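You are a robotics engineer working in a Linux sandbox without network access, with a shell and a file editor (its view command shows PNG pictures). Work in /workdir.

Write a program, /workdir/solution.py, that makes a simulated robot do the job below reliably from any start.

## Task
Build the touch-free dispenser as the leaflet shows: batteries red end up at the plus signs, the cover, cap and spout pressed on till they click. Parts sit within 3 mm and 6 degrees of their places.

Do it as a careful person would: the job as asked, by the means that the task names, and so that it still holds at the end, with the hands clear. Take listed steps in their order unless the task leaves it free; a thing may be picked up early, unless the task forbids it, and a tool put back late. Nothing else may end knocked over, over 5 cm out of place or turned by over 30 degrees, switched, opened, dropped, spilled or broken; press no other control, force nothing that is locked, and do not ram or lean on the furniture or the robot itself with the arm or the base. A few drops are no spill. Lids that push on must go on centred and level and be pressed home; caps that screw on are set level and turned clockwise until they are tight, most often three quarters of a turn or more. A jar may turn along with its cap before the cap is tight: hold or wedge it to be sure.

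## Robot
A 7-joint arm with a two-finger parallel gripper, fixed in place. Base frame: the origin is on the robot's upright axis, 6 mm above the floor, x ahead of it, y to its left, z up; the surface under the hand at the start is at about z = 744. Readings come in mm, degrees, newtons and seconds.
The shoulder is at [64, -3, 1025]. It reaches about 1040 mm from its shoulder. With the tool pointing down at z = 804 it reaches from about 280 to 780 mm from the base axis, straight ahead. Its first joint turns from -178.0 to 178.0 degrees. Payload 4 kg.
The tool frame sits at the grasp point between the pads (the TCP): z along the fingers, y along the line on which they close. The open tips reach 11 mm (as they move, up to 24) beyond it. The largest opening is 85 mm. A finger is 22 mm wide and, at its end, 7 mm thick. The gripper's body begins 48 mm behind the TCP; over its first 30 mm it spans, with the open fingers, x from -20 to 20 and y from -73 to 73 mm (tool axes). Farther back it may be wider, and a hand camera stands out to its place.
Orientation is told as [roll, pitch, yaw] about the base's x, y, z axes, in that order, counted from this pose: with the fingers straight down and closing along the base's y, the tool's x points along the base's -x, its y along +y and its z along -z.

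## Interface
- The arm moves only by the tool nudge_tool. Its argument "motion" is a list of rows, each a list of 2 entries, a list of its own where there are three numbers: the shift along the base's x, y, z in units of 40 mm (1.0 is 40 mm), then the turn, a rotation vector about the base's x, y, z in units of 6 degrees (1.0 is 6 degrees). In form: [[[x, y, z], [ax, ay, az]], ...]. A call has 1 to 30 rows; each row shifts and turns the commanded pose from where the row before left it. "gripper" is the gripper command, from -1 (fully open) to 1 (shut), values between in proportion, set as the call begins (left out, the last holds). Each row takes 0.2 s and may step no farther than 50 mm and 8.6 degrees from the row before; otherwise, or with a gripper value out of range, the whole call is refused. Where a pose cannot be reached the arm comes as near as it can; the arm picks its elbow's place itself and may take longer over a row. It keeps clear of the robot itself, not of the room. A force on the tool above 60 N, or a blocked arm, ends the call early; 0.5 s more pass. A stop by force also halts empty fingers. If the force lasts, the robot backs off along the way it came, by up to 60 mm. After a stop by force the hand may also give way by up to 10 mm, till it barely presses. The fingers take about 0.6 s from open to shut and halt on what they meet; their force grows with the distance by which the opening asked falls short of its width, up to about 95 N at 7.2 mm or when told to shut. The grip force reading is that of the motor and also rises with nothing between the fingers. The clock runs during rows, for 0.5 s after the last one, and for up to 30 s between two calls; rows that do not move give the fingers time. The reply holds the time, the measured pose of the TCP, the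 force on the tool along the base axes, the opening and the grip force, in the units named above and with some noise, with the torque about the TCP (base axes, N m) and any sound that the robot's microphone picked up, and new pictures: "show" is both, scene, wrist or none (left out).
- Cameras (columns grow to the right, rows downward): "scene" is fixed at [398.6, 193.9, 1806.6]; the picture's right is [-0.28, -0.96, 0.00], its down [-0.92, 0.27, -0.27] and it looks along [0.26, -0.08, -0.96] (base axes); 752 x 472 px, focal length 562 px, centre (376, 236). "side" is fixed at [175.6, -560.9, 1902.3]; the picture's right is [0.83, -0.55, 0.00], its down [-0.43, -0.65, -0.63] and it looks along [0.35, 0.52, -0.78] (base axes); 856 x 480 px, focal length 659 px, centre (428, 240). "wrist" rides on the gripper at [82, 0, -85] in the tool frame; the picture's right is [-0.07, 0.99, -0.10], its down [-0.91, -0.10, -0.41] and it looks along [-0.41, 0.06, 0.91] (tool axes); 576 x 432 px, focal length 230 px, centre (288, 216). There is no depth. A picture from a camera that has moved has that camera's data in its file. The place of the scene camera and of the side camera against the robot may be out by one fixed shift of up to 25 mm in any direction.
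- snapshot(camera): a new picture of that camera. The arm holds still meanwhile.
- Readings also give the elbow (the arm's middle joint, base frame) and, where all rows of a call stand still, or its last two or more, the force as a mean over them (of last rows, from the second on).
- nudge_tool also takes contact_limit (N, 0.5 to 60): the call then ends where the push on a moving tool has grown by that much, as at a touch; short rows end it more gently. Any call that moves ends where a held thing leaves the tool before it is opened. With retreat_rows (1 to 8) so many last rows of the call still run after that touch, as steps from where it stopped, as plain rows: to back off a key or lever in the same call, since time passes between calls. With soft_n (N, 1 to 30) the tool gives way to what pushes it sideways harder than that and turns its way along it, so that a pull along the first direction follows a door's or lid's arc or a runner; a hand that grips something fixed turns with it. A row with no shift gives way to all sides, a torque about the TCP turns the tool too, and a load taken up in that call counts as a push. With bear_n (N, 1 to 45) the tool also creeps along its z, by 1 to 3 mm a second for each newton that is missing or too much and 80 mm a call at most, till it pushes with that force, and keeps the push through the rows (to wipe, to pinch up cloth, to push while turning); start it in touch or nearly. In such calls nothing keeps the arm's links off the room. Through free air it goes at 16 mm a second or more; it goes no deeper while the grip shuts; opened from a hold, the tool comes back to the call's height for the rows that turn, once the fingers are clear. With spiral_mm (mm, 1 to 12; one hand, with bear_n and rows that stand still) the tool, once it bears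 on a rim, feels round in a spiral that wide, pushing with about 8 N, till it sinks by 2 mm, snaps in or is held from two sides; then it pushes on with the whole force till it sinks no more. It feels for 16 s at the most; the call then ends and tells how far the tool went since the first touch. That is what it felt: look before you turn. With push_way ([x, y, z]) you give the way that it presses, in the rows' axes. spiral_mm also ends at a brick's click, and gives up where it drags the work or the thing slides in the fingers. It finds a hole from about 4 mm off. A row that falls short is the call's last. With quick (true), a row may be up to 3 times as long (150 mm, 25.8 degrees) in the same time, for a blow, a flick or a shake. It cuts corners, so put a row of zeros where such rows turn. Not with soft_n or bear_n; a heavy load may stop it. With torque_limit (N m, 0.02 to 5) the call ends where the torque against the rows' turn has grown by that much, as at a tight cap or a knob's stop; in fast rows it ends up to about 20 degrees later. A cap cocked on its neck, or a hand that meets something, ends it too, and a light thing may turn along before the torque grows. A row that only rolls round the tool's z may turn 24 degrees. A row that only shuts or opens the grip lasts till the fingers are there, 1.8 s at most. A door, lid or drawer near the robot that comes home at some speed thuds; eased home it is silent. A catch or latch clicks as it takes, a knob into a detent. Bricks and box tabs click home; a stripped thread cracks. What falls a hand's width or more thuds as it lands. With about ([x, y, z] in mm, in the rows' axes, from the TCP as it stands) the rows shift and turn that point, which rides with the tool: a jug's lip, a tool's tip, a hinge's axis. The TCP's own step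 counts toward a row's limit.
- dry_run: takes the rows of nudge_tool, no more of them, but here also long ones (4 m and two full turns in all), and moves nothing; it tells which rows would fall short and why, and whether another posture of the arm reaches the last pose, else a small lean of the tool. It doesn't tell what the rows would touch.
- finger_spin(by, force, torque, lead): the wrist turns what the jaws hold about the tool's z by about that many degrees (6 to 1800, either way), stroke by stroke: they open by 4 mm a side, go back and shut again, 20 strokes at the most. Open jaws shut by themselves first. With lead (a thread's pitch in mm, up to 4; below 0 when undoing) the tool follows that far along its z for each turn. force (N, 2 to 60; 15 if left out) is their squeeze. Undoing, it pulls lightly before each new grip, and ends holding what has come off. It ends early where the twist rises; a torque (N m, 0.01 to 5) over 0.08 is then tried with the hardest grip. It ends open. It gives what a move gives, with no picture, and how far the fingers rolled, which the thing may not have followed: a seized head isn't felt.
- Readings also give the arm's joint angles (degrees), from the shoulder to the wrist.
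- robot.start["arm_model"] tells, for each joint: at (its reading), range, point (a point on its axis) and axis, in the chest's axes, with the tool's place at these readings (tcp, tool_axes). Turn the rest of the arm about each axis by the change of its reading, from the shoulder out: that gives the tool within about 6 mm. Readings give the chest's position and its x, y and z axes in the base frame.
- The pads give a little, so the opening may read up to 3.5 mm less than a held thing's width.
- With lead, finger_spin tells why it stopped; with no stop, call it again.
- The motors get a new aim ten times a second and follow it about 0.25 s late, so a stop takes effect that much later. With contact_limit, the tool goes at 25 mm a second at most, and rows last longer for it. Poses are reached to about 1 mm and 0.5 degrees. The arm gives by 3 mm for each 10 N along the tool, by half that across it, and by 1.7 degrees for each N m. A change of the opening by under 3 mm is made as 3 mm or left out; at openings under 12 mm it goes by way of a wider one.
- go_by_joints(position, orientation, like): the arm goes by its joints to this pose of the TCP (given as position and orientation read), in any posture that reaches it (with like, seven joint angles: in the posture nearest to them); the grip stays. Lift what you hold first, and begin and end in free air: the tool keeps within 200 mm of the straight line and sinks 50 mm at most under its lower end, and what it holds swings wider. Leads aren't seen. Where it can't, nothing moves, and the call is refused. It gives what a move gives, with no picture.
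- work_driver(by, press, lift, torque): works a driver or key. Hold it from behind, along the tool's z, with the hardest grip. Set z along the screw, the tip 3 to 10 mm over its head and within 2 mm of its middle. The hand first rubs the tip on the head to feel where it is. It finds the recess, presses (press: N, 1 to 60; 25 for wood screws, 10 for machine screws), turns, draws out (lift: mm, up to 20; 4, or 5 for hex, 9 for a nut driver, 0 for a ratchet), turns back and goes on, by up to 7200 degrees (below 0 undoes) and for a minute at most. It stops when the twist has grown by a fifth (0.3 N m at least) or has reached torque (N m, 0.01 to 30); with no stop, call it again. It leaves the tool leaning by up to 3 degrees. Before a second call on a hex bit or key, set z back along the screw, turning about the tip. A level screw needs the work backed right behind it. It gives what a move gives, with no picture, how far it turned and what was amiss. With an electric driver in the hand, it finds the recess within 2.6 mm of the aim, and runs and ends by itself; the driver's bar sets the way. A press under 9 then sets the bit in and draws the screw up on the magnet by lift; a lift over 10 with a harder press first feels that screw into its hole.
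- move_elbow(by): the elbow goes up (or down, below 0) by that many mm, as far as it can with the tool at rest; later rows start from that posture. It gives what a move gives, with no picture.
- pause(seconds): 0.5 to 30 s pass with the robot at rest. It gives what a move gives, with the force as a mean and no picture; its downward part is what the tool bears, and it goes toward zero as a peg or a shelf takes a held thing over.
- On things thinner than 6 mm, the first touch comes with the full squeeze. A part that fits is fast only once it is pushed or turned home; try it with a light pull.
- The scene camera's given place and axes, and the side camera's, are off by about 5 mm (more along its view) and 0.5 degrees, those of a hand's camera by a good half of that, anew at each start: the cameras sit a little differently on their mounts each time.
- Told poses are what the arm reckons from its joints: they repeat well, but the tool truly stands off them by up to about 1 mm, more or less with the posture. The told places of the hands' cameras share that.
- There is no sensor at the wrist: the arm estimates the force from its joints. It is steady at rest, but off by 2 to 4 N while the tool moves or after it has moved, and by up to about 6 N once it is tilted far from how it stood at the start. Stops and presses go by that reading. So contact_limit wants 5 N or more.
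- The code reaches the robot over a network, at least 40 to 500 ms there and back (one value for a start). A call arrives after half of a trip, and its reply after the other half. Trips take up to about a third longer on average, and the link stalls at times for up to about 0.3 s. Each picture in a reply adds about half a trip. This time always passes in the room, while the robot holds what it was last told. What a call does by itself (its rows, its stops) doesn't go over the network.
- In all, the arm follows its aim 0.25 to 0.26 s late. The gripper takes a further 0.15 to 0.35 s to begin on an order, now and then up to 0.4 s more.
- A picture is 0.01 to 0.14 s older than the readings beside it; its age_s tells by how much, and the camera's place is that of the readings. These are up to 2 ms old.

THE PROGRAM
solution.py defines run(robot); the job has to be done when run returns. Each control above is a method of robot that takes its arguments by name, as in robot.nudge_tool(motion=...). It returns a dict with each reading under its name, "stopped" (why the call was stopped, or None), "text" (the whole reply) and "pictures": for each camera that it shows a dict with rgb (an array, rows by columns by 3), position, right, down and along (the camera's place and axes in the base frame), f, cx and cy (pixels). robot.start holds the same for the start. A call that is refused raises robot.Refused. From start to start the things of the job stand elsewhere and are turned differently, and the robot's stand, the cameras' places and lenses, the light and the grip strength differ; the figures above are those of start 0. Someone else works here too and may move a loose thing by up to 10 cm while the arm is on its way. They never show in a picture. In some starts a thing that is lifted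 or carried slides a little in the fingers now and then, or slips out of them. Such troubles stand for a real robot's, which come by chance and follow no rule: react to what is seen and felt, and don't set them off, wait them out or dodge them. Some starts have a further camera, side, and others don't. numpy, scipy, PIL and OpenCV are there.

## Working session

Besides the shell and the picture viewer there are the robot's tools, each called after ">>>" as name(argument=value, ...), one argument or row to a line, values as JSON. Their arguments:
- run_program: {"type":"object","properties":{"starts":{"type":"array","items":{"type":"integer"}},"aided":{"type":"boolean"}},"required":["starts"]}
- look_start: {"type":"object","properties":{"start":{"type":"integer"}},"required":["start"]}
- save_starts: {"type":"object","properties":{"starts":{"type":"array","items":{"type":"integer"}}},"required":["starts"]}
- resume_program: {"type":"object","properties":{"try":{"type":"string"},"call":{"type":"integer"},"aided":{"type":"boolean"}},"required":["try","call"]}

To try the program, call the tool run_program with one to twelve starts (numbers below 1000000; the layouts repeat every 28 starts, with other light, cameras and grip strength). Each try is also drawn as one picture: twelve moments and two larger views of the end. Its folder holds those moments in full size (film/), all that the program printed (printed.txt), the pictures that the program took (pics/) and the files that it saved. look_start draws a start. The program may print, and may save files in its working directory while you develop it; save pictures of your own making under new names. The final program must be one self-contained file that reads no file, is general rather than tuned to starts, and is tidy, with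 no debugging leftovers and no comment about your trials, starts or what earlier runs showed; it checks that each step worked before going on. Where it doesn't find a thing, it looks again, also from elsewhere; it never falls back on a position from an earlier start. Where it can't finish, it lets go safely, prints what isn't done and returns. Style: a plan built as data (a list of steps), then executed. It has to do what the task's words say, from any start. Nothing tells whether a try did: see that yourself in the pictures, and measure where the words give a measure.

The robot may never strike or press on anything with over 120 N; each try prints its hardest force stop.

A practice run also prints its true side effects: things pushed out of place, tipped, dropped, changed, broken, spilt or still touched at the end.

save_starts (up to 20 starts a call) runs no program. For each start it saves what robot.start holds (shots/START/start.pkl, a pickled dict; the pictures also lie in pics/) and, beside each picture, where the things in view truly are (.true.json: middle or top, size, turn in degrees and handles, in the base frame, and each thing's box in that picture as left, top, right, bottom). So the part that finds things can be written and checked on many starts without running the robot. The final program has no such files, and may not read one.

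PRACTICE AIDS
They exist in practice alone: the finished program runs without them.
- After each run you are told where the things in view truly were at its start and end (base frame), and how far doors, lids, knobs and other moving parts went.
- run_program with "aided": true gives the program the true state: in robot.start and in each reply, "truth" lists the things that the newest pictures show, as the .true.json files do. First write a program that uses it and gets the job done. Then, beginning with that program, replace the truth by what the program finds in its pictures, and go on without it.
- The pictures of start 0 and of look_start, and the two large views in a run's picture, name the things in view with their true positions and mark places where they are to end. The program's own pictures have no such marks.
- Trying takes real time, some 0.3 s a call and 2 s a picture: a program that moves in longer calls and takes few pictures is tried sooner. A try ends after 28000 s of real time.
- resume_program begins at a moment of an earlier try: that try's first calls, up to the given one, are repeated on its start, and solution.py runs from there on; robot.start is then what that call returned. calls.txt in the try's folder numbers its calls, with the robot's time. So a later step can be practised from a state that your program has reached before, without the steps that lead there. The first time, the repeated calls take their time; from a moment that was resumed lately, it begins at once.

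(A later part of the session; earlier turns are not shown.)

```bash
cd /workdir && cat src/50_bench.py
```

```text
# ------------------------------------------------ what is known of the bench

class Trouble(Exception):
    """Something did not go as it should."""


class Impasse(Trouble):
    """Trouble that another try would not mend."""


class Part:
    """A part with its last seen body and, once it is fitted, its step. A lost one may have fallen, too."""

    def __init__(self, kind, body):
        self.kind, self.body, self.lost, self.fallen, self.step = kind, body, True, False, None


def overlaps(body, others):
    return any(other.shape.distance(moved(inverse(other.pose), middle_of(body)) / other.scale) < 3 for other in others)


def distance_between(one, other):
    """How far two bodies are apart; negative if one reaches into the other."""
    return min(body.shape.distance(moved(inverse(body.pose) @ pose, shape.edges[:, :3] * scale) / body.scale).min()
               for body, (shape, pose, scale) in ((one, other), (other, one)))


def distinct(sightings, tilt):
    """The sightings, less each whose body is near an earlier one's and tilted from it by no more than so much."""
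    kept = []
    for found, body in sightings:
        if not any(norm(middle_of(body) - middle_of(other)) < 25
                   and angle_between(body.pose[:3, 2], other.pose[:3, 2]) <= tilt for _, other in kept):
            kept.append(Sighting(found, body))
    return kept


class Bench:
    """Finds the base, the tray and the parts, and keeps track of them, in the hand too."""

    SURE, DOUBTFUL, FAINT = 0.66, 0.5, 0.33

    def __init__(self, arm):
        self.arm, self.floor, self.parts = arm, ROUGH_FLOOR, []
        self.base = self.tray = self.peg = self.held = self.grip = self.width = None

    @property
    def scale(self):
        return self.base.scale

    def seat(self, step):
        """The body of a step's part when it is home."""
        return Body(step.kind.shape, self.base.pose @ placed(step.seat, step.seat[:3, 3] * self.scale), self.scale)

    def carried(self):
        return self.held.body._replace(pose=self.arm.pose @ inverse(self.grip))

    def loose(self):
        return [part for part in self.parts if not (part.step or part.lost or part is self.held)]

    def bodies(self, *but):
        """The base, the tray, its rim, and the parts that rest in known places."""
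        return ([self.base, self.tray, self.tray._replace(shape=TRAY_RIM)]
                + [self.seat(part.step) for part in self.parts if part.step and part not in but]
                + [part.body for part in self.loose() if part not in but])

    def solid_for(self, part):
        """The bodies that a loose part cannot reach into; batteries stand in the tray's holes."""
        return [body for body in self.bodies(part) if not (body.shape is TRAY and part.kind.shape is BATTERY)]

    def takes_peg(self, shape, attitude):
        """Whether a part in this attitude is put down on the tray's peg."""
        return shape is SPOUT and attitude[2, 2] > 0.9 and self.peg is not None

    def settled(self, body):
        """A part that has been put down, once it is let go: on its peg, the spout sags towards its arm."""
        if self.takes_peg(body.shape, body.pose):
            return body._replace(pose=body.pose @ about((0, 0, PEG / 2), turn(x=SAG)))
        return body

    def ceiling(self):
        """A height that is clear of everything."""
        return max(self.floor + 105, *(corners_of(body)[:, 2].max() for body in self.bodies())) + 20

    def hang(self, tool):
        """How far below the TCP the fingers and what they hold reach."""
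        if not self.held:
            return 30.0
        return max(30.0, tool[2, 3] - corners_of(self.held.body._replace(pose=tool @ inverse(self.grip)))[:, 2].min())

    def feel_held(self):
        """Makes sure that the held part, if any, still keeps the fingers apart."""
        part = self.held
        if part:
            part.body = self.carried()
            if self.arm.gap < self.width - 3.3:
                part.lost, part.fallen, self.held = True, True, None
                raise Trouble(f"the {part.kind.name} is not in the fingers")

    def go(self, tool):
        """Takes the hand, and what it holds, over everything to a pose."""
        arrived = self.arm.travel(tool, self.ceiling() + max(self.hang(tool), self.hang(self.arm.pose)))
        self.feel_held()
        if not arrived:
            raise Trouble("the arm was stopped on its way")

    def look(self):
        """A wrist picture; it also tells how the held part, if any, sits in the fingers."""
        view = self.arm.look()
        self.feel_held()
        if self.held:
            found, body = find_held(self.carried(), self.arm.pose, self.arm.gap, view, self.bodies())
            old = self.carried(); ch = (body.pose - old.pose)[:3, 3]; note(' held' if norm(ch) < 1.5 else ' SLID', found, ch, rotation_between(old.pose, body.pose), truth_error(self.held.kind, body), self.arm.gap); keep(view, body)  #dev
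            if found > self.DOUBTFUL - 0.05:
                self.grip = inverse(body.pose) @ self.arm.pose
            view.riders.append(self.carried())
        return view

    def look_at(self, point, distance, twist=0.0, tilt=0.0, slant=12.0):
        """Takes a picture of a point, seen at a slant to the fingers, which stay clear of everything."""
        arm = self.arm
        tool = hand_pose(point, arm.easy_yaw(point) + twist)
        tool = about(point, turn(*np.cross(arm.outward(point), (0, 0, tilt)))) @ tool
        for further in range(0, 200, 10):
            pose = arm.within_reach(tool @ shift(*-arm.camera - (distance + further) * turn(y=-slant)[:3, 2]), point)
            if pose[2, 3] > self.ceiling() + self.hang(pose) - 10:
                break
        self.go(pose)
        return self.look()

    def look_round(self, point, distance=250):
        """Pictures of a place on the bench from three sides."""
        point = np.r_[point[:2], self.floor + 30]
        return [self.look_at(point, distance + more, twist) for more, twist in ((0, -70), (60, 0), (0, 70))]

    def wide_views(self):
        """Pictures of the whole bench: those at hand first, then new ones from other places."""
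        arm = self.arm
        yield from arm.fixed_views()
        for bearing in (0, 35, -35):
            point = arm.shoulder + moved(turn(z=bearing), arm.facing) * 480
            arm.travel(hand_pose(np.r_[point[:2], self.floor + 380], arm.easy_yaw(point)), self.floor + 300)
            yield arm.look()
            yield from arm.fixed_views()

    def rough_place(self, shape, scales):
        """A large thing's rough place, from the fixed cameras or else from the hand's."""
        for view in self.wide_views():
            middle = view.on_level(view.centre, self.floor)
            best = find([Body(shape, upright(*middle), scale) for scale in scales], [view], 480, 360,
                        (10, 10, 0.1, 0.1, 0.1, 5, 0.03), cell=3.0, number=3)[0]
            if best.merit > self.SURE:
                return best.body
        raise Trouble("the base or the tray is nowhere to be seen")

    def survey(self):
        """Finds everything, and tells which battery wells bear a plus sign."""
        self.base = self.rough_place(BASE, (0.95, 1.0, 1.05))
        self.tray = self.rough_place(TRAY, (self.scale,))
        self.parts = [Part(kind, self.tray) for kind in KINDS.values()
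                      for _ in range(len(WELLS) if kind.shape is BATTERY else 1)]
        self.arm.unwind(self.floor + 340)
        views = self.measure_base()
        tray_views = self.look_round(middle_of(self.tray))
        self.calibrate([self.base] * len(views + tray_views), views + tray_views)
        self.search(tray_views)
        patch = np.array(list(itertools.product(range(-5, 6), range(-3, 4), [0])))
        signs = [moved(self.base.pose, (patch + (x, SIGN_Y, DECK)) * self.scale) for x in WELLS]
        reds = [[likeness(view.colours(view.pixels(sign)), "red").mean() for view in views] for sign in signs]
        note('signs', np.median(reds, 1))  #dev
        return [np.median(red) > 0.14 for red in reds]

    def measure_base(self):
        """Measures the base from all round; gives the pictures."""
        views = [self.look_at(middle_of(self.base), 310)]
        guesses = [self.base._replace(scale=self.scale * factor) for factor in (0.96, 1, 1.04)]
        self.base = find(guesses, views, 150, 90, (10, 10, 0.1, 0.1, 0.1, 5, 0.04), cell=1.5, number=2)[0].body
        deck = moved(self.base.pose, (0, -10, DECK))
        views += [self.look_at(deck, 200, twist, tilt) for twist, tilt in ((-90, 0), (0, 32), (90, 0), (0, -10))]
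        guides = [find([self.base], [view], 30, 4, (6, 6, 10, 0.1, 0.1, 2), number=2)[0].body for view in views]
        self.calibrate(guides, views, checked=views)
        return views

    def calibrate(self, guides, views, checked=()):
        """Takes the kit's size, the bench's height and the camera's seat from pictures of the base."""
        base, mount = fit_mount(guides, views)
        for view in views:
            view.mount = mount
        note('calib', mount[:3, 3], rotation_between(np.eye(4), mount), base.pose[:3, 3], base.scale, [support(base, [view]) for view in views], true_floor())  #dev
        if any(support(base, [view], within=1.5) < self.SURE for view in checked):
            raise Trouble("the base could not be measured")
        self.arm.mount, self.floor = mount, base.pose[2, 3]
        self.base = self.levelled(base)

    def levelled(self, body):
        return body._replace(pose=upright(*body.pose[:2, 3], self.floor, heading(body.pose[:, 0])))

    def sight_base(self, view):
        """The base as one close picture shows it, or None if it is not where it was."""
        base = fit_pose(self.base, [view], (2, 2, 0.7, 0.15, 0.15, 1), self.bodies()[1:])
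        if support(base, [view], self.bodies()[1:]) < 0.7: note('LOW base', support(base, [view], self.bodies()[1:]))  #dev
        if support(base, [view], self.bodies()[1:]) < 0.58:
            return None
        self.base = self.levelled(base)
        return base

    def follow_base(self, views):
        """Takes up a slight shift of the base, which may slide along with a part that is pushed into it."""
        others = self.bodies()[1:]
        found, base = find([self.base], views, 20, 16, (3, 3, 0.1, 0.1, 0.1, 2), others, number=3)[0]
        if found > max(self.DOUBTFUL, merit(self.base, views, others)) + 0.1:
            note(' FOLLOW', found, merit(self.base, views, others), (base.pose - self.base.pose)[:3, 3], rotation_between(self.base.pose, base.pose))  #dev
            self.base = self.levelled(base)

    def sight_host(self, step, view):
        """How far the fitted part that a step's part goes onto stands aside in the play of its own seat."""
        for part in self.parts:
            if part.kind.shape is step.host:
                seat, others = self.seat(part.step), self.bodies(part)
                body = fit_pose(seat, [view], (0.7, 0.7, 0.3, 0.2, 0.2, 1), others, (3, 2, 1.5))
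                top = (0, 0, seat.shape.height)
                note(' host', support(body, [view], others), moved(body.pose, top) - moved(seat.pose, top))  #dev
                if support(body, [view], others) > self.DOUBTFUL:
                    return (moved(body.pose, top) - moved(seat.pose, top))[:2]
        return None

    def find_base(self):
        """Finds the base again, from one side after another."""
        last = self.base
        for distance, twist in ((310, 0), (330, -70), (330, 70), (430, 0)):
            view = self.look_at(middle_of(last), distance, twist)
            for sighting in find([last], [view], 170, 360, (10, 10, 0.1, 0.1, 0.1, 5), cell=2.0, number=3):
                self.base = self.levelled(sighting.body)
                if self.sight_base(view):
                    return
            self.base = last
        raise Trouble("the base is nowhere to be seen")

    def search(self, views, step=None):
        """Finds the tray in pictures of it and the lost parts on it; then the others, or those that a step needs."""
        guess = self.levelled(self.tray)._replace(scale=self.scale)
        rough = find([guess], views, 130, 360, (10, 10, 0.1, 0.1, 0.1, 5), cell=2.0, number=4)[0].body
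        self.tray = max((fit_pose(adjusted(rough, (x, y, 0, 0, 0, yaw)), views, (3, 3, 0.1, 0.1, 0.1, 2))
                         for x, y, yaw in itertools.product((0, -4, 4), (0, -4, 4), (0, 180))),
                        key=lambda tray: support(tray, views))
        self.check(views)
        for number, part in itertools.product((8, 30), self.parts):
            if part.lost and not part.fallen:
                best = self.seek(part, views, middle_of(self.tray), 170, [TRAY_FLOOR], part.kind.stances, number)[0]
                if best.merit > self.SURE:
                    self.record(part, best.body)
        for part in self.parts:
            if part.lost and (step is None or part.kind is step.kind):
                self.hunt(part, step)

    def seek(self, part, views, point, radius, levels, attitudes, number):
        """Sightings of a part round a point, resting on one of the levels in one of the attitudes; the best first."""
        others, sightings = self.bodies(part), []
        for level, attitude in itertools.product(levels, attitudes):
            sweep = part.kind.sweep(attitude)
            guess = resting(part.kind.shape, self.scale, np.r_[point[:2], self.floor + level * self.scale], attitude)
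            sightings += find([guess], views, radius, sweep, (4, 4, 1, 2, 2, 8 if sweep else 0.01), others,
                              number=number)
        sightings = [sighting for sighting in sightings if not overlaps(sighting.body, self.solid_for(part))]
        sightings = sorted(sightings, key=lambda sighting: -sighting.merit) or [Sighting(0, part.body)]
        note('seek', part.kind.name, sightings[0].merit, truth_error(part.kind, sightings[0].body))  #dev
        return sightings

    def seek_fallen(self, part, step, views, point, radius, hints=()):
        """Sightings of a part that may lie or lean in any way round a point, in its seat too; the likeliest first.

        The grille's plain underside fits wherever its top does, so it is held to be upright more readily.
        """
        def gap(body):
            return min(corners_of(body)[:, 2].min() - self.floor,
                       *(distance_between(body, other) for other in self.solid_for(part)))

        def doubt(sighting):
            favour = (0.1 if part.kind.shape is GRILLE else 0.015) * sighting.body.pose[2, 2]
            return norm((middle_of(sighting.body) - point)[:2]) / 1500 - favour - sighting.merit

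        others = self.bodies(part)
        level = self.seek(part, views, point, radius, [2, 14, DECK], part.kind.stances + part.kind.falls, 5)
        guesses = [body for _, body in distinct(sorted(level, key=doubt), 30) if -12 < gap(body) < 16]
        sightings = [Sighting(found, body) for guess in [*hints, *guesses][:8]
                     for found, body in find_leaning(guess, views, others) if -4 < gap(body) < 6
                     and sum(view.shows(corners_of(body), others).mean() for view in views) > 1.4]
        if step and norm((middle_of(self.seat(step)) - point)[:2]) < radius:
            sightings.append(self.in_seat(part, step, views))
        return sorted(sightings, key=doubt)

    def hunt(self, part, step):
        """Seeks a part round where it was last, then all over the bench. Each find is checked from close by."""
        arm = self.arm
        places = [middle_of(body) for body in (part.body, self.base, self.tray)]
        places += [arm.shoulder + moved(turn(z=bearing), arm.facing) * 430 for bearing in (-35, 0, 35)]
        best = Sighting(0, None)
        for number, place in enumerate(places):
            for found, body in distinct(self.seek_fallen(part, step, self.look_round(place), place, 230), 180)[:3]:
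                if found > max(self.FAINT, best.merit - 0.1):
                    spot = middle_of(body)
                    close = self.seek_fallen(part, step, self.look_round(spot, 190), spot, 50, [body])
                    if close: note('EXAMINE', part.kind.name, middle_of(close[0].body), [30], close[0].merit, truth_error(part.kind, close[0].body), angle_between(close[0].body.pose[:3, 2], (0, 0, 1)), found)  #dev
                    best = max([best, *close[:1]], key=lambda sighting: sighting.merit)
            if best.merit > self.SURE + 0.1 - 0.03 * number:
                self.record(part, best.body)
                return

    def record(self, part, body):
        """Notes where a part rests. An upright spout also tells where on the tray its peg is."""
        part.body, part.lost = body, False
        if body.shape is SPOUT and body.pose[2, 2] > 0.98 and body.pose[2, 3] < self.floor + 10:
            self.peg = moved(inverse(self.tray.pose), moved(body.pose, (0, 0, PEG / 2)) - (0, 0, PEG / 2))

    def check(self, views):
        """Marks as lost each loose part that should show well in the pictures but does not; tells if any."""
        loose = self.loose()
        for part in loose:
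            others, corners = self.bodies(part), corners_of(part.body)
            good = [view for view in views
                    if view.shows(corners, others).mean() > 0.7 and norm(corners - view.eye).min() > 110]
            if good:
                body = fit_pose(part.body, good, (1, 1, 0.5, 0.5, 0.5, 1), others, (2.5, 1.5))
                found = merit(body, good, others)
                part.lost = found < (self.DOUBTFUL if len(good) > 1 else self.FAINT)
                if len(good) > 1 and found > self.SURE:
                    self.record(part, body)
                if merit(body, good, others) < 0.45: note('LOW', part.kind.name, merit(body, good, others), truth_error(part.kind, part.body)); keep(good[-1], body)  #dev
        return any(part.lost for part in loose)

    def sight_loose(self, part, views):
        """Measures a loose part anew. It is lost if the last picture should show it but does not."""
        others, slack = self.bodies(part), 2 / len(views)
        spread = (slack, slack, 0.4 * len(views) - 0.2, 0.3, 0.3, 3 if part.kind.sweep(part.body.pose) else 0.01)
        nudges = [((*aside, 0, 0, 0, 0), 0.1 * any(aside)) for aside in itertools.product((0, -4, 4), repeat=2)]
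        body, view = explain(part.body, views, others, None, spread, nudges).body, views[-1]
        edges = moved(body.pose, view.trace(body).points * body.scale)
        hidden = view.shows(edges, others).sum() <= len(edges) / 2
        note(' look', merit(body, [view], others), middle_of(body) - middle_of(part.body), truth_error(part.kind, body), 'HIDDEN' * int(hidden))  #dev
        if merit(body, [view], others) > self.DOUBTFUL:
            self.record(part, body)
        elif not hidden:
            part.lost = True
            raise Trouble(f"the {part.kind.name} is not where it was")

    def in_seat(self, part, step, views, felt=False):
        """A sighting of a part in its seat. Less evidence will do for its being home if it was felt to go home."""
        self.follow_base(views)
        found, body = find_seated(self.seat(step), step.stroke, views, self.bodies(part), 0.08 + 0.2 * felt)
        seat = self.seat(step); keep(views[-1], body); note(' seated', found, (body.pose - seat.pose)[:3, 3], rotation_between(seat.pose, body.pose), truth_error(part.kind, seat), felt)  #dev
        return Sighting(found + 0.2 * felt, body)

    def sight_seated(self, part, step, felt):
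        """A part as it shows in its seat, seen from three more sides unless all is well; None if it does not show."""
        found, body = self.in_seat(part, step, [self.look()], felt)
        if found > self.SURE and self.is_home(body, step):
            return body
        seat = self.seat(step)
        top = np.r_[seat.pose[:2, 3], corners_of(seat)[:, 2].max()]
        views = [self.look_at(top, 190, twist, slant=25) for twist in (-80, 0, 80)]
        found, body = self.in_seat(part, step, views, felt)
        return body if found > self.SURE - 0.1 else None

    def turned(self, body, step):
        """By how many degrees a body is turned in its seat."""
        return abs(rotation_between(self.seat(step).pose, body.pose)[2]) if step.kind.turns < ROUND else 0.0

    def is_home(self, body, step):
        seat = self.seat(step)
        return (body is not None and norm((body.pose - seat.pose)[:3, 3]) < 2.2 and self.turned(body, step) < 5.5
                and angle_between(body.pose[:3, 2], seat.pose[:3, 2]) < 4)

    def is_wedged(self, body, step):
        """Whether a part sits so deep in a friction fit that the base would come along if it were lifted."""
        offset = (body.pose - self.seat(step).pose)[:3, 3]
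        return step.tight and not step.clicks and norm(offset[:2]) < 6 and offset[2] < step.tight * self.scale + 2

    def free_spot(self):
        """The roomiest place on the bare bench near the tray and in easy reach."""
        arm, cell, count = self.arm, 2.0, 301
        between = (middle_of(self.base) + middle_of(self.tray)) / 2
        centre = np.r_[(between - 120 * arm.outward(between))[:2], self.floor]
        points = level_grid(centre, cell, count)
        apart = np.min([body.shape.distance(moved(inverse(body.pose), points) / body.scale)
                        for body in self.bodies()], 0)
        bare = np.zeros((count, count), bool)
        for twist in (-50, 50):
            bare |= bare_surface(self.look_at(centre, 340, twist), points, (apart > 20) & (apart < 70))
        room = cv2.distanceTransform(np.pad(bare & (apart > 0), 1).astype(np.uint8), cv2.DIST_L2, 3)[1:-1, 1:-1] * cell
        ease = np.minimum(room, 100) - apart / 10 - np.abs(norm((points - arm.shoulder)[..., :2]) - 480) / 10
        best = np.unravel_index(ease.argmax(), ease.shape)
        note('spot', points[best], room[best], apart[best])  #dev
        if room[best] < 55:
            raise Trouble("there is no room to put anything down")
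        return points[best]
```

```bash
cd /workdir && cat src/60_build.py
```

```text
# ------------------------------------------------------------------ building

Move = namedtuple("Move", "cost grip width pick target")


def cheapest(grips):
    """The best of the grips, as a move from its first stop to its last."""
    if not len(grips.costs):
        return Move(np.inf, None, None, None, None)
    grip, width, cost, stops = (field[grips.costs.argmin()] for field in grips)
    return Move(cost, grip, width, stops[0], stops[-1] @ inverse(grip))


def backed_off(tool, body, width, distance):
    """A hand drawn back along its fingers till their tips are so far short of a body."""
    return tool @ shift(z=moved(inverse(tool), corners_of(body))[:, 2].min() - tip_reach(width) - distance)


class Builder:
    """Carries out the steps."""

    FIRM, HARDEST = 30.0, 52.0

    def __init__(self, bench):
        self.arm, self.bench, self.misses = bench.arm, bench, 0

    def fitting(self, part, grips, body, lift=LIFT, play=PICK_PLAY, slants=(0,), without=(), turns=None):
        room = Room(body, self.bench.floor, self.bench.bodies(part, *without))
        return fitting(self.arm, grips, turns or part.kind.turns, slants, body, room, lift, play)

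    def grips_now(self, part, without=()):
        """The grips that the hand can take on a part as it is, or the one that it has."""
        bench = self.bench
        if bench.held:
            return Grips(*(np.array([field]) for field in (bench.grip, bench.width, 0.0, [self.arm.pose])))
        slants = (0, -4, 4, -8, 8, -12, 12) if part.kind.turns == 2 else (0,)
        return self.fitting(part, grips_of(part.kind, bench.scale), part.body, slants=slants, without=without)

    def stages(self, part, *attitudes):
        """A part put down on a free spot, or an upright spout on its peg, turned every way."""
        bench = self.bench
        if bench.takes_peg(part.kind.shape, attitudes[0]):
            peg = moved(bench.tray.pose, bench.peg)
            return [Body(SPOUT, upright(*peg, yaw), bench.scale) for yaw in range(0, 360, 30)]
        spot = bench.free_spot()
        return [resting(part.kind.shape, bench.scale, spot, turn(z=yaw) @ attitude)
                for attitude in attitudes for yaw in range(0, max(part.kind.sweep(attitude), 1), 30)]

    def by_way_of(self, stages, part, first, onward):
        """The best move to a stage with one of the first grips, counting the onward grip from there too."""
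        moves = [cheapest(self.fitting(part, first, stage)) for stage in stages]
        more = [cheapest(self.fitting(part, onward, self.bench.settled(stage))).cost for stage in stages]
        return min((move._replace(cost=move.cost + cost) for move, cost in zip(moves, more)),
                   key=lambda move: move.cost)

    def next_move(self, part, step):
        """Which part to move next and how, and whether that takes it home.

        If it has toppled, or no good grip serves both where it is and at its seat, it is put down elsewhere
        to be gripped anew. If it is hemmed in, a neighbour is put aside first.
        """
        seat, lift, every = self.bench.seat(step), step.stroke + HOVER, grips_of(part.kind, self.bench.scale)
        toppled = angle_between(part.body.pose[:3, 2], seat.pose[:3, 2]) > 45
        first = self.grips_now(part)
        direct = cheapest(self.fitting(part, first, seat, lift, RELEASE_PLAY))
        last = self.fitting(part, every, seat, lift, RELEASE_PLAY)
        detour = cheapest(last).cost + 5
        if direct.cost < detour and not toppled:
            return part, direct, True
        options = [(direct.cost + 30 * toppled, part, direct)]
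        if len(first.costs):
            stages = self.stages(part, seat.pose)
            move = self.by_way_of(stages, part, first, last)
            options.append((move.cost, part, move))
            if toppled and move.cost > 20:
                move = self.way_onto_side(part, first, self.fitting(part, every, stages[0], turns=12))
                options.append((move.cost + detour, part, move))
        other = self.in_the_way(part) if cheapest(first).cost > 8 else None
        if other:
            move = self.way_aside(other)
            options.append((move.cost + detour, other, move))
        cost, mover, move = min(options, key=lambda option: option[0])
        if not np.isfinite(cost):
            raise Trouble(f"the {part.kind.name} cannot be gripped")
        return mover, move, move is direct

    def way_onto_side(self, part, first, righting):
        """A move that lays a toppled part ready for one of the righting grips, or else just out in the open."""
        side, nearest = part.kind.falls[0], part.kind.rest_nearest(part.body.pose)
        stages = self.stages(part, side) if nearest is side else self.stages(part, side, nearest)
        move = self.by_way_of(stages, part, first, righting)
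        return move if np.isfinite(move.cost) else self.way_aside(part, toll=40)

    def in_the_way(self, part):
        """The loose neighbour that hinders gripping a part most and can itself be gripped, if any."""
        neighbours = {other for other in self.bench.loose() if other is not part and other.kind.shape is not SPOUT
                      and norm(middle_of(other.body) - middle_of(part.body)) < 160}
        alone, worst, most = cheapest(self.grips_now(part, without=neighbours)).cost, None, 0.5
        for other in neighbours if np.isfinite(alone) else ():
            hindrance = cheapest(self.grips_now(part, without=neighbours - {other})).cost - alone
            hindrance = min(hindrance, 20) - cheapest(self.grips_now(other)).cost / 10
            if hindrance > most:
                worst, most = other, hindrance
        return worst

    def way_aside(self, part, toll=0):
        """The best move that puts a part down elsewhere, the same way up or nearly."""
        grips, stages = self.grips_now(part), self.stages(part, part.kind.rest_nearest(part.body.pose))
        move = min((cheapest(self.fitting(part, grips, stage)) for stage in stages), key=lambda move: move.cost)
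        return move._replace(cost=move.cost + toll)

    def approach(self, part, move, wary):
        """Comes down to a part in two stages, looking each time; gives the pose for gripping it."""
        arm, bench = self.arm, self.bench
        grip = inverse(part.body.pose) @ move.pick
        near = backed_off(move.pick, part.body, move.width, 18)
        arm.set_gap(FULLY_OPEN)
        bench.go(arm.within_reach(shift(z=max(bench.ceiling() + 22 - near[2, 3], 0)) @ near, spare=5))
        far = bench.look()
        bench.sight_loose(part, [far])
        if wary and bench.check([far]):
            raise Trouble(f"something near the {part.kind.name} is not where it was")
        arm.set_gap(move.width + PICK_PLAY)
        arm.line(arm.within_reach(backed_off(part.body.pose @ grip, part.body, move.width, 18), spare=5), pace=15)
        bench.sight_loose(part, [far, bench.look()])
        return part.body.pose @ grip

    def pick(self, part, move, wary):
        """Grips a part, a thin-walled one more gently, and lifts it."""
        arm, bench = self.arm, self.bench
        tool = self.approach(part, move, wary)
        arm.line(tool, pace=5, contact_limit=arm.TOUCH)
        note(' down', (arm.pose - tool)[:3, 3], bool(arm.reply['stopped']))  #dev
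        if arm.pose[2, 3] - tool[2, 3] > 2:
            part.lost = True
            raise Trouble(f"the fingers met something beside the {part.kind.name}")
        error = (inverse(tool) @ arm.pose)[:3, 3] * (1, 0, 1)
        arm.set_gap(move.width - 4.5)
        note(' grip', arm.gap - move.width, arm.reply['gripper_force'], arm.force)  #dev
        if arm.squeeze < (28 if part.kind.mouth else 42):
            arm.set_gap(move.width - 7.7)
            note(' grip', arm.gap - move.width, arm.reply['gripper_force'], arm.force)  #dev
        bench.held, bench.grip, bench.width, self.misses = part, move.grip @ shift(*error), move.width, 0
        bench.feel_held()
        arm.line(shift(z=LIFT) @ arm.aim, pace=6)
        note(' lift', arm.force)  #dev
        bench.feel_held()

    def carry(self, pose):
        """Carries the held part over everything and down to a pose, looking at it twice; gives the last picture."""
        arm, bench, grip = self.arm, self.bench, self.bench.grip
        for go, height in ((bench.go, 25), (arm.line, 0)):
            go(arm.within_reach(shift(z=height) @ pose @ bench.grip, spare=4))
            view = bench.look()
            before, after = arm.pose @ inverse(grip), bench.carried().pose
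            if norm(rotation_between(before, after)) > 5 or norm((after - before)[:2, 3]) > 5:
                raise Trouble(f"the {bench.held.kind.name} has shifted in the fingers")
        return view

    def release(self):
        arm, bench, part = self.arm, self.bench, self.bench.held
        part.body, bench.held = bench.carried(), None
        arm.set_gap(bench.width + RELEASE_PLAY)
        arm.line(arm.within_reach(backed_off(arm.aim, part.body, bench.width, 20), spare=4))

    def put_down(self, target):
        arm, bench, part = self.arm, self.bench, self.bench.held
        self.carry(shift(z=25) @ target)
        if bench.takes_peg(part.kind.shape, target):
            self.enter(placed(target, moved(bench.tray.pose, bench.peg)), PEG)
        else:
            arm.line(shift(z=12) @ target @ bench.grip)
            self.lower(target)
        self.release()
        part.body = bench.settled(part.body)

    def proud(self, home):
        """How far the held part is above a pose."""
        return (self.arm.pose - home @ self.bench.grip)[2, 3]

    def lower(self, home):
        """Lowers the held part till it rests on something, at a pose or before."""
        arm = self.arm
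        for depth in (3.5, 9):
            if depth < 5 or self.proud(home) < -2:
                arm.sink(arm.pose[2, 3] - self.proud(home) - depth)
        self.bench.feel_held()

    def line_up(self, home, stroke):
        """Brings the held part's foot just over the mouth of its seat."""
        arm, bench = self.arm, self.bench
        corners = corners_of(bench.held.body._replace(pose=home))
        foot = moved(inverse(home), np.r_[home[:2, 3], corners[:, 2].min()])
        arm.line(shift(z=stroke + 3) @ home @ bench.grip, pace=5, still=1, contact_limit=arm.TOUCH)
        for _ in range(4):
            point = moved(bench.carried().pose, foot)
            error = (moved(home, foot) - point) * (1, 1, 0)
            note(' align', error[:2], rotation_between(bench.carried().pose, home))  #dev
            if norm(error) < 0.3:
                break
            arm.trim(point, 0.8 * error)

    def wriggle(self, home):
        """Twists a round part to and fro under a light push. A host that has play then slips under its middle."""
        arm = self.arm
        poses = []
        for phase in np.linspace(0, np.pi, 17)[1:]:
            sway = 1.5 * np.sin(phase) * np.array([np.cos(3 * phase), np.sin(3 * phase)])
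            poses.append(shift(*sway) @ about(home[:3, 3], turn(z=10 * np.sin(4 * phase))) @ arm.aim)
        arm.follow(poses, bear_n=5, push_way=[0, 0, -1])
        note(' WRIGGLE', self.proud(home), arm.reply['stopped'], arm.force, (arm.pose - home @ self.bench.grip)[:2, 3])  #dev
        self.bench.feel_held()

    def dab(self, home, stroke):
        """Feels for the mouth of a seat by light touches in widening rings; dragged, a slim part swings in the pads."""
        arm = self.arm
        spots = [radius * turn(z=360 * number / count)[:2, 0]
                 for radius, count in ((0, 1), (1.4, 6), (2.7, 12)) for number in range(count)]
        for spot in spots:
            self.line_up(shift(*spot) @ home, stroke)
            arm.sink(arm.pose[2, 3] - 10, pace=1)
            note(' dab', spot, self.proud(home) - stroke, bool(arm.reply['stopped']))  #dev
            self.bench.feel_held()
            if not stroke - 5 < self.proud(home) < stroke + 2.5:
                break

    def enter(self, home, stroke, tight=0, wobbly=False):
        """Lowers the held part gently as far as it should go freely, feeling round for the way if it catches."""
        arm, bench = self.arm, self.bench
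        stroke, free = stroke * bench.scale, tight * bench.scale + 3
        if bench.held.kind.shape is BATTERY:
            self.dab(home, stroke)
        else:
            self.line_up(home, stroke)
        self.lower(home)
        note(' in', self.proud(home), 'of', stroke, bool(arm.reply['stopped']), arm.force, arm.clicks)  #dev
        for _ in range(2):
            if wobbly and max(free, stroke / 2) < self.proud(home) < stroke + 8:
                self.wriggle(home)
        before = stroke + 12
        while free < self.proud(home) < before - 5:
            before = self.proud(home)
            arm.follow([], still=2, bear_n=10, spiral_mm=3, push_way=[0, 0, -1])
            note(' SPIRAL', self.proud(home), arm.reply['stopped'], arm.force, (arm.pose - home @ self.bench.grip)[:2, 3])  #dev
            bench.feel_held()
        if self.proud(home) > max(free, stroke / 2):
            arm.line(shift(z=stroke + 8 - min(self.proud(home), stroke)) @ arm.aim, pace=5)
            self.misses += 1
            raise Trouble(f"the {bench.held.kind.name} does not go in")

    def insert(self, step, target):
        """Takes the held part into its seat and lets go of it; tells whether it was felt or heard to go home."""
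        arm, bench = self.arm, self.bench
        seat, clicks = inverse(bench.base.pose) @ target, arm.clicks
        view = self.carry(shift(z=step.stroke + HOVER) @ target)
        base = bench.sight_base(view)
        if base is None:
            bench.find_base()
            raise Trouble("the base is not where it was")
        aside = bench.sight_host(step, view)
        home = base.pose @ seat if aside is None else shift(*aside) @ bench.base.pose @ seat
        self.enter(home, step.stroke, step.tight, wobbly=step.host is TANK)
        felt = abs(self.proud(home)) < 2
        if step.tight:
            force, goal = (self.HARDEST, -4) if step.clicks else (min(0.7 * arm.squeeze, self.FIRM), 0.5)
            arm.bear_down(force, lambda: arm.clicks > clicks or self.proud(home) < goal, home @ bench.grip)
        self.release()
        return arm.clicks > clicks if step.tight else felt

    def set_tips_on(self, part, step, body):
        """Rests the fingertips on a part, seen as this body in its seat, and tips it upright if it leans.

        The camera keeps the part's front in sight. Gives the hand's pose for when the part is home.
        """
        arm, bench, seat = self.arm, self.bench, self.bench.seat(step)
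        gap = part.kind.mouth * bench.scale
        crown = (0, 0, seat.shape.height * seat.scale if seat.pose[2, 2] > 0 else 0)
        top, goal = moved(body.pose, crown), moved(seat.pose, crown)
        lean = rotation_between(seat.pose, body.pose) * (1, 1, 0)
        lean, above = lean * (norm(lean) > 3), top + (0, 0, 20)
        tools = [hand_pose(above + (0, 0, tip_reach(gap)), yaw) for yaw in range(0, 360, 15)]
        tools = shift(z=-20) @ np.array([arm.within_reach(about(above, turn(*lean)) @ tool, above) for tool in tools])
        homes = about(goal, turn(*-lean)) @ shift(*goal - top) @ tools
        crowding = Room(seat, bench.floor, bench.bodies(part)).crowding(homes, gap + 3, 0)
        best = (arm.strain(tools) + crowding.clip(0, 50) + ramp(tools[:, :3, 0] @ seat.pose[:3, 1], 0, 0.5)).argmin()
        tool, home = tools[best], arm.within_reach(homes[best], goal, spare=5)
        arm.set_gap(gap)
        bench.go(shift(z=20) @ tool)
        if lean.any():
            arm.line(shift(z=-5) @ tool, pace=3)
            arm.line(placed(home, np.r_[home[:2, 3], arm.aim[2, 3]]), pace=1)
        else:
            arm.sink(tool[2, 3] - 4)
        note(' PRESS', arm.pose[2, 3] - home[2, 3], top - goal, lean)  #dev
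        return home

    def press(self, part, step, body):
        """Presses a part into its seat with the fingertips; tells whether it was felt or heard to go home.

        The spout may swivel under them, so it is watched.
        """
        def done():
            if arm.clicks > clicks or arm.pose[2, 3] < home[2, 3] - 5:
                return True
            return body.shape is SPOUT and bench.turned(bench.in_seat(part, step, [arm.picture()]).body, step) > 4

        arm, bench, clicks = self.arm, self.bench, self.arm.clicks
        home = self.set_tips_on(part, step, body)
        arm.bear_down(self.HARDEST if step.tight else self.FIRM, done, home)
        level = abs(arm.pose[2, 3] - home[2, 3]) < 2
        arm.line(shift(z=20) @ arm.aim)
        return arm.clicks > clicks if step.clicks else level

    def confirm(self, part, step, felt):
        """Makes sure that a part is home, pressing on it if need be.

        A catch counts only once it is heard. It holds the part as it stands, so a turned one is not pressed.
        """
        bench = self.bench
        body = bench.sight_seated(part, step, felt)
        home = felt if step.tight else bench.is_home(body, step)
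        if not home and (felt if body is None else not step.clicks or bench.turned(body, step) < 3):
            felt = self.press(part, step, body or bench.seat(step))
            body = bench.sight_seated(part, step, felt)
            home = felt or not step.clicks and bench.is_home(body, step)
        if not home:
            part.body, part.lost = body or part.body, body is None
            jammed = body and bench.is_wedged(body, step)
            raise (Impasse if jammed else Trouble)(f"the {part.kind.name} is not in its place")
        if step.clicks and not bench.is_home(body, step):
            print(f"{step.name}: it has clicked, but does not look square in its place")
        part.step = step

    def choose(self, step):
        """The loose part that suits a step best. A fallen one goes first, as it may lie in the way."""
        seat = self.bench.seat(step)
        loose = [part for part in self.bench.loose() if part.kind is step.kind]
        if not loose:
            raise Impasse(f"no {step.kind.name} is to be found")
        return max(loose, key=lambda part: part.body.pose[:3, 2] @ seat.pose[:3, 2] + 1.5 * part.fallen)

    def rise(self):
        """Takes the empty hand straight up, over everything, and opens it."""
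        arm = self.arm
        arm.travel(arm.within_reach(placed(arm.aim, np.r_[arm.aim[:2, 3], self.bench.ceiling() + 30])), 0)
        arm.set_gap(FULLY_OPEN)

    def attempt(self, step):
        """Moves one part once; tells whether the step is done. One that keeps missing its seat is gripped anew."""
        bench = self.bench
        if self.misses >= 2:
            self.let_go()
        astray = any(part.lost for part in bench.parts) and not bench.held
        if astray:
            self.rise()
            bench.search(bench.look_round(middle_of(bench.tray)), step)
        part = bench.held or self.choose(step)
        if not bench.held and bench.is_wedged(part.body, step):
            self.confirm(part, step, felt=False)
            return True
        part, move, home = self.next_move(part, step)
        note('==', step.name, part.kind.name, move.cost, home, 'lean', angle_between(move.pick[:3, 2], (0, 0, -1)), 'w', move.width, 't', self.arm.reply['t'])  #dev
        if not bench.held:
            self.pick(part, move, wary=not astray)
        if home:
            self.confirm(part, step, self.insert(step, move.target))
        else:
            self.put_down(move.target)
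        return home

    def let_go(self):
        """Puts down whatever is held, as it hangs."""
        bench = self.bench
        if bench.held:
            move = self.way_aside(bench.held)
            if move.target is None:
                raise Trouble(f"the {bench.held.kind.name} cannot be put down")
            self.put_down(move.target)
        return True

    def withdraw(self):
        """Takes the hand up and back, clear of everything."""
        arm, bench = self.arm, self.bench
        point = np.r_[(arm.shoulder + 400 * arm.facing)[:2], bench.floor + 340]
        return arm.travel(hand_pose(point, arm.easy_yaw(point)), bench.floor + 260)


def persist(robot, name, action, tries):
    """Repeats an action till it gives a result; None if it never does."""
    for _ in range(tries):
        try:
            result = action()
        except (Trouble, robot.Refused) as trouble:
            print(f"{name}: {trouble}")
            note('TROUBLE', trouble)  #dev
            if isinstance(trouble, Impasse):
                break
            continue
        if result:
            return result
    return None


def run(robot):
    bench = Bench(Arm(robot))
    builder = Builder(bench)
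    plus_signs = persist(robot, "survey", bench.survey, 3)
    plan = plan_for(plus_signs or [True] * len(WELLS))
    while plus_signs and plan and persist(robot, plan[0].name, lambda: builder.attempt(plan[0]), 12):
        plan.pop(0)
    persist(robot, "letting go", builder.let_go, 3)
    persist(robot, "withdrawing", builder.withdraw, 2)
    print("Not done: " + ", ".join(step.name for step in plan) if plan else "The dispenser is built.")
```

```bash
cd /workdir && cat src/30_edges.py src/45_grips.py
```

```text
# ------------------------------------------------------- fitting shapes to edges

Body = namedtuple("Body", "shape pose scale")
Trace = namedtuple("Trace", "points features weights pixels normals")


def middle_of(body):
    return moved(body.pose, body.shape.middle * body.scale)


def corners_of(body):
    return moved(body.pose, body.shape.corners * body.scale)


def resting(shape, scale, point, attitude):
    """A body that rests in an attitude with its middle over a point of a level surface."""
    body = Body(shape, placed(attitude, (0, 0, 0)), scale)
    return body._replace(pose=placed(attitude, point - np.r_[middle_of(body)[:2], corners_of(body)[:, 2].min()]))


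class View:
    """A picture with its camera's pose and the bodies that ride along in front of that camera."""

    def __init__(self, picture, mount=np.eye(4), riders=()):
        self.rgb = np.asarray(picture["rgb"])
        self.smooth = cv2.GaussianBlur(self.rgb.astype(np.float32), (0, 0), 0.6)
        self.focal = picture["f"]
        self.centre = np.array([picture["cx"], picture["cy"]]) - 0.5
        self.told = shift(*picture["position"])
        self.told[:3, :3] = np.c_[picture["right"], picture["down"], picture["along"]]
        self.mount, self.riders = mount, list(riders)

    @property
    def pose(self):
        return self.told @ self.mount

    @property
    def eye(self):
        return self.pose[:3, 3]

    def image_of(self, local):
        return self.centre + self.focal * local[..., :2] / np.maximum(local[..., 2:], 1.0)

    def pixels(self, points):
        return self.image_of(moved(inverse(self.pose), points))

    def on_level(self, pixels, z):
        """Where the pixels' rays meet a level plane."""
        flat = (np.asarray(pixels, float) - self.centre) / self.focal
        rays = np.insert(flat, 2, 1.0, -1) @ self.pose[:3, :3].T
        return self.eye + rays * (z - self.eye[2]) / np.minimum(rays[..., 2:], -1e-3)

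    def frames(self, pixels, border=4):
        size = np.array(self.rgb.shape[1::-1])
        return ((pixels > border) & (pixels < size - 1 - border)).all(-1)

    def shows(self, points, others=(), margin=-0.3):
        """Which points are in the picture and hidden neither by the riders nor by other bodies."""
        shown = self.frames(self.pixels(points))
        for bodies, growth in ((self.riders, margin + 0.8), (others, margin)):
            for shape, pose, scale in bodies:
                local = moved(inverse(pose), np.vstack([points[shown], self.eye])) / scale
                shown[shown] = ~shape.hides(local[:-1], local[-1], growth)
        return shown

    def colours(self, pixels):
        if pixels.size == 0:
            return np.zeros(pixels.shape[:-1] + (3,), np.float32)
        grid = pixels.astype(np.float32).reshape(len(pixels), -1, 2)
        colours = cv2.remap(self.smooth, grid, None, cv2.INTER_CUBIC, borderMode=cv2.BORDER_REPLICATE)
        return colours.reshape(pixels.shape[:-1] + (3,))

    def trace(self, body, others=()):
        """The edge samples of a body that should show in this picture."""
        edges = body.shape.edges_seen_from(moved(inverse(body.pose), self.eye) / body.scale)
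        edges = edges[self.shows(moved(body.pose, edges[:, :3] * body.scale), others)]
        pixels, onward = (self.pixels(moved(body.pose, (edges[:, :3] + step * edges[:, 3:6]) * body.scale))
                          for step in (0.0, 0.1))
        weights = np.minimum(edges[:, 12] * norm(onward - pixels) / 0.4, 1.0)
        return Trace(edges[:, :3], edges[:, 13].astype(int), weights, pixels, unit(onward - pixels)[:, ::-1] * (1, -1))

    def edge_offsets(self, trace, reach):
        """For each sample, how many pixels along its normal an edge lies, and how clear it is."""
        steps = np.arange(-reach - 1.0, reach + 1.01, 0.25)
        line = trace.pixels[:, None] + steps[:, None] * trace.normals[:, None]
        beside = trace.normals[:, None, ::-1] * (1, -1)
        profile = sum(self.colours(line + side * beside) for side in (-1.2, 0.0, 1.2)) / 3
        rise = norm(profile[:, 6:] - profile[:, :-6])
        before, here, after, steps = rise[:, :-2], rise[:, 1:-1], rise[:, 2:], steps[4:-4]
        merit = np.where((here >= before) & (here > after), here / (here + 25) * np.exp(-(steps / reach) ** 2 / 2), 0)
        best = np.arange(len(merit)), merit.argmax(1)
        fine = (before - after)[best] / np.minimum((before + after - 2 * here)[best], -1e-6) / 8
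        clear = np.clip((here[best] - 2.5) / 7, 0, 1) * (merit[best] > 0)
        return steps[best[1]] + np.clip(fine, -0.2, 0.2), clear


def support(body, views, others=(), within=0.9):
    """The share of a body's edges that show where they should; small features count nearly as much as large."""
    found, expected = np.zeros((2, int(body.shape.edges[-1, 13]) + 1))
    for view in views:
        trace = view.trace(body, others)
        offsets, clear = view.edge_offsets(trace, within + 0.6)
        np.add.at(found, trace.features, trace.weights * clear * (np.abs(offsets) < within))
        np.add.at(expected, trace.features, trace.weights)
    return (found / (expected + 15)).sum() / max((expected / (expected + 15)).sum(), 0.8)


def fit_edges(bodies_at, spread, views, others, reaches, guides=None):
    """The parameters, about 0 within their spread, that lay the bodies' edges on the pictures'.

    bodies_at(parameters) gives one body for each view. The edges are first sought at the guides, if any.
    """
    spread = np.asarray(spread, float)
    values = np.zeros(len(spread))
    cameras = [inverse(view.pose) for view in views]
    for reach in reaches:
        traces = [view.trace(body, others) for view, body in zip(views, guides or bodies_at(values * spread))]
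        guides = None
        found = [view.edge_offsets(trace, reach) for view, trace in zip(views, traces)]
        offsets = np.concatenate([offset for offset, _ in found])
        trust = np.concatenate([trace.weights * clear for trace, (_, clear) in zip(traces, found)])

        def misses(trial):
            return np.concatenate([
                ((view.image_of(moved(camera @ body.pose, trace.points * body.scale)) - trace.pixels)
                 * trace.normals).sum(1)
                for view, camera, trace, body in zip(views, cameras, traces, bodies_at(trial * spread))]) - offsets

        miss = misses(values)
        slopes = np.stack([(misses(values + 0.01 * step) - miss) / 0.01 for step in np.eye(len(values))], 1)
        change = np.zeros(len(values))
        for width in np.geomspace(reach, max(reach / 5, 0.4), 6):
            weights = trust / (1 + ((miss + slopes @ change) / width) ** 2)
            change = -np.linalg.solve((slopes.T * weights) @ slopes + np.eye(len(values)),
                                      slopes.T @ (weights * miss) + values)
        values += change
    return values * spread


def nudged(pose, change, pivot=None):
    """A pose after a turn about a pivot (its own origin if none) and a shift."""
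    return shift(*change[:3]) @ about(pose[:3, 3] if pivot is None else pivot, turn(*change[3:6])) @ pose


def adjusted(body, change, frame=None):
    """A body shifted and turned in a frame (level, at its middle, if none) and grown by a seventh number."""
    frame = shift(*middle_of(body)) if frame is None else frame
    pose = frame @ nudged(np.eye(4), change) @ inverse(frame) @ body.pose
    return Body(body.shape, pose, body.scale * (1 + sum(change[6:7])))


def fit_pose(body, views, spread, others=(), reaches=(5, 3, 2, 1.5), frame=None):
    """A body laid on the pictures' edges; the spread is that of its shift, turn and growth."""
    change = fit_edges(lambda trial: [adjusted(body, trial, frame)] * len(views), spread, views, others, reaches)
    return adjusted(body, change, frame)


def fit_mount(guides, views):
    """A body and the wrist camera's seat on the hand, fitted together; the guides are the body in each view.

    For each view the hand may stand a little off its told place.
    """
    body = guides[0]

    def bodies_at(trial):
        fitted, back = adjusted(body, trial[6:13]), inverse(nudged(np.eye(4), trial))
        return [fitted._replace(pose=shift(*error) @ view.pose @ back @ inverse(view.pose) @ fitted.pose)
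                for view, error in zip(views, trial[13:].reshape(-1, 3))]

    spread = (2.5, 2.5, 3, 0.3, 0.3, 0.3) + (8, 8, 12, 0.05, 0.05, 2, 0.05) + (0.5, 0.5, 0.5) * len(views)
    change = fit_edges(bodies_at, spread, views, (), (3, 4, 3, 2, 1.5, 1.5), guides)
    return adjusted(body, change[6:13]), views[0].mount @ nudged(np.eye(4), change)


# ----------------------------------------------------------- choosing a grip

# Arrays with one entry for each grip: the tool's pose in the part's frame, the width between the pads,
# the cost, and the hand's poses at the places where that grip has been tried so far.
Grips = namedtuple("Grips", "poses widths costs stops")
PICK_PLAY, RELEASE_PLAY, LIFT, HOVER = 10.0, 7.0, 26.0, 16.0


def grips_on(hold, shape, scale):
    """The ways to squeeze a hold: tool pose in the part's frame, width, and a cost for how slight the grip is.

    A narrow band is also taken with the pads' corners.
    """
    frame, (flat, width, height) = placed(hold.frame, hold.frame[:3, 3] * scale), hold.half * scale
    tip = np.array([0, 0, tip_reach(2 * width)])
    face = np.array([(x, 0, z) for x in np.linspace(-flat, flat, int(flat) | 1)
                     for z in np.linspace(-height, height, int(height * 1.5) + 2)])
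    edges = moved(inverse(frame), shape.edges[:, :3] * scale)
    surface = np.unique(np.c_[edges[:, 0].round(), np.abs(edges[:, 1]) > width + 0.5, edges[:, 2].round()], axis=0)
    deepest = np.where(surface[:, 1] > 0, 0.9, -40)
    anchors = np.array([(8 * x, 0, z) for x in range(-int(flat / 11), int(flat / 11) + 1)
                        for z in np.linspace(3 - height, height - 3, int(height / 7) + 2)])
    asides = (0, -5, 5) if flat + height > 5 else (0, -5, 5, -8.5, 8.5)
    pad_points = tip + [(x, 0, -depth) for x in asides for depth in (3, 4, 5, 7, 11)]
    for flip, tilt in itertools.product((0, 180), range(-180, 180, 6)):
        attitude = turn(y=tilt) @ turn(z=flip) @ DOWN
        origins = ((anchors @ attitude[:3, :3])[:, None] - pad_points).reshape(-1, 3)
        touch, whole = (points @ attitude[:3, :3] - origins[:, None] - tip for points in (face, surface))
        on_pad = (np.abs(touch[..., 0]) < 11) & (touch[..., 2] < 0.01) & (touch[..., 2] > -36)
        centres = (touch * on_pad[..., None]).sum(1) / on_pad.sum(1)[:, None]
        spreads = np.sqrt((norm(touch - centres[:, None]) ** 2 * on_pad).sum(1) / on_pad.sum(1))
        depths = np.where(on_pad, -touch[..., 2], 0).max(1)
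        off_axis = norm(moved(frame @ attitude, centres + origins + tip)[:, :2])
        costs = (4 / spreads) ** 2 + (9 / depths) ** 2 + (centres[:, 0] / 10) ** 2 + off_axis / 12
        costs += 3 * ramp(2 * width, 65, 80)
        fouls = (np.abs(whole[..., 0]) < np.where(whole[..., 2] < -40, 30, 12)) & (whole[..., 2] < deepest)
        sound = (costs < 9) & ~fouls.any(1) & (on_pad & (np.abs(touch[..., 0]) < 7)).any(1)
        for origin, cost in zip(origins[sound], costs[sound]):
            yield frame @ attitude @ shift(*origin), 2 * width, cost


@functools.cache
def grips_of(kind, scale):
    """All the ways to hold a kind of part."""
    grips = [(*grip, np.zeros((0, 4, 4))) for hold in kind.holds if 2 * hold.half[1] * scale <= FULLY_OPEN - 4.5
             for grip in grips_on(hold, kind.shape, scale)]
    return Grips(*map(np.array, zip(*grips)))


@functools.cache
def hand_points(width, play):
    """Points on the hand as it opens round a width, with the extra berth that each one wants."""
    gap = round(min(width + play, FULLY_OPEN))
    gripper, tip = gripper_shape(gap), tip_reach(gap)
    points = np.vstack([gripper.edges[:, :3], WRIST.edges[:, :3]])
    berths = 4 * ramp(tip - points[:, 2], 30, 120)
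    cells = np.c_[np.rint(points / (3.5 + 3 * berths.round())[:, None]), berths.round()]
    kept = np.flatnonzero(np.minimum(gripper.distance(points), WRIST.distance(points)) > -0.5)
    kept = kept[np.argsort(-norm(points[kept] + (0, 0, 150)))]
    kept = kept[np.unique(cells[kept], axis=0, return_index=True)[1]]
    kept = kept[np.argsort(-points[kept, 2], kind="stable")]
    return points[kept] + (0, 0, tip_reach(width - 3) - tip), berths[kept]


class Room:
    """The free space above the other bodies round a body, for a hand that comes from above."""

    CELL, HALF, AMPLE = 0.5, 200.0, 5.0

    def __init__(self, body, floor, others):
        self.corner, self.floor = middle_of(body)[:2] - self.HALF, floor
        blocks = [moved(other.pose, solid.corners * other.scale) for other in others for solid in other.shape.solids]
        self.known = cv2.convexHull(np.vstack(blocks + [corners_of(body)])[:, :2].astype(np.float32))[:, 0]
        free = np.ones((int(2 * self.HALF / self.CELL),) * 2, np.uint8)
        tops, layers = [np.inf], [np.full_like(free, 255)]
        for block in sorted(blocks, key=lambda block: -block[:, 2].max()):
            cells = np.rint(((block[:, :2] - self.corner) / self.CELL - 0.5) * 8).astype(np.int32)
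            cv2.fillConvexPoly(free, cv2.convexHull(cells), 0, shift=3)
            tops.append(block[:, 2].max())
            layers.append(cv2.convertScaleAbs(cv2.distanceTransform(free, cv2.DIST_L2, 3).clip(0, 50), alpha=5))
        self.tops, self.layers = np.array(tops[::-1]), np.array(layers[::-1])

    def clearance(self, points, berths=0.0):
        """How far each point stays, sideways, from whatever stands as high as it."""
        cells = np.clip((points[..., :2] - self.corner) / self.CELL, 0, self.layers.shape[1] - 1).astype(int)
        heights = points[..., 2] - berths - 0.8
        gaps = self.layers[np.searchsorted(self.tops, heights), cells[..., 1], cells[..., 0]] * (self.CELL / 5)
        return np.where(heights > self.floor, gaps - berths, 0.0)

    def trespass(self, points):
        """How far the low points stray from the known bodies, to where other things may stand."""
        sides = unit(np.roll(self.known, -1, 0) - self.known)[:, ::-1] * (1, -1)
        beyond = (points[..., :2] @ sides.T - dot(sides, self.known)).max(-1) - 40
        return np.clip(np.minimum(beyond, self.floor + 140 - points[..., 2]), 0, None)

    def crowding(self, tools, width, play):
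        """A cost for each hand pose that grows as it nears something, and is infinite if it touches."""
        points, berths = hand_points(width, play)
        costs, alive = np.full(len(tools), np.inf), np.arange(len(tools))
        for some in (slice(0, 40, 8), slice(0, None, 11), slice(None)):
            spots = points[some] @ tools[alive, :3, :3].transpose(0, 2, 1) + tools[alive, None, :3, 3]
            gaps = self.clearance(spots, berths[some]).min(1)
            alive, spots, gaps = alive[gaps > 1.4], spots[gaps > 1.4], gaps[gaps > 1.4]
        sunk = self.clearance(spots[:, :60:3] - (0, 0, 1.5)).min(1)
        costs[alive] = (2 * ramp(gaps, self.AMPLE, 1) ** 2 + 0.7 * (sunk < 1)
                        + (self.trespass(spots[:, ::11]).max(1) / 25) ** 2)
        return costs


def fitting(arm, grips, turns, slants, body, room, lift, play):
    """Those grips that the hand can take on a resting body, each in the best of the turns that look alike.

    Pads that meet the body at one of the slants tip it square as they shut.
    """
    least, best = np.full(len(grips.costs), np.inf), grips.poses.copy()
    for slant, number in itertools.product(slants, range(turns)):
        tools = body.pose @ turn(z=360 * number / turns) @ grips.poses @ about((0, 0, 16), turn(x=slant))
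        costs = np.full(len(tools), np.inf)
        some = tools[:, 2, 2] < -0.25
        costs[some] = np.maximum(arm.strain(tools[some]), arm.strain(shift(z=lift) @ tools[some])) + abs(slant)
        costs[costs >= least] = np.inf
        for width in np.unique(grips.widths):
            some = np.isfinite(costs) & (grips.widths == width)
            costs[some] += np.concatenate([room.crowding(batch, width, play)
                                           for batch in np.array_split(tools[some], some.sum() // 500 + 1)])
        better = costs < least
        least[better], best[better] = costs[better], tools[better]
    grips = grips._replace(costs=grips.costs + least, stops=np.concatenate([grips.stops, best[:, None]], 1))
    return Grips(*(field[np.isfinite(least)] for field in grips))
```

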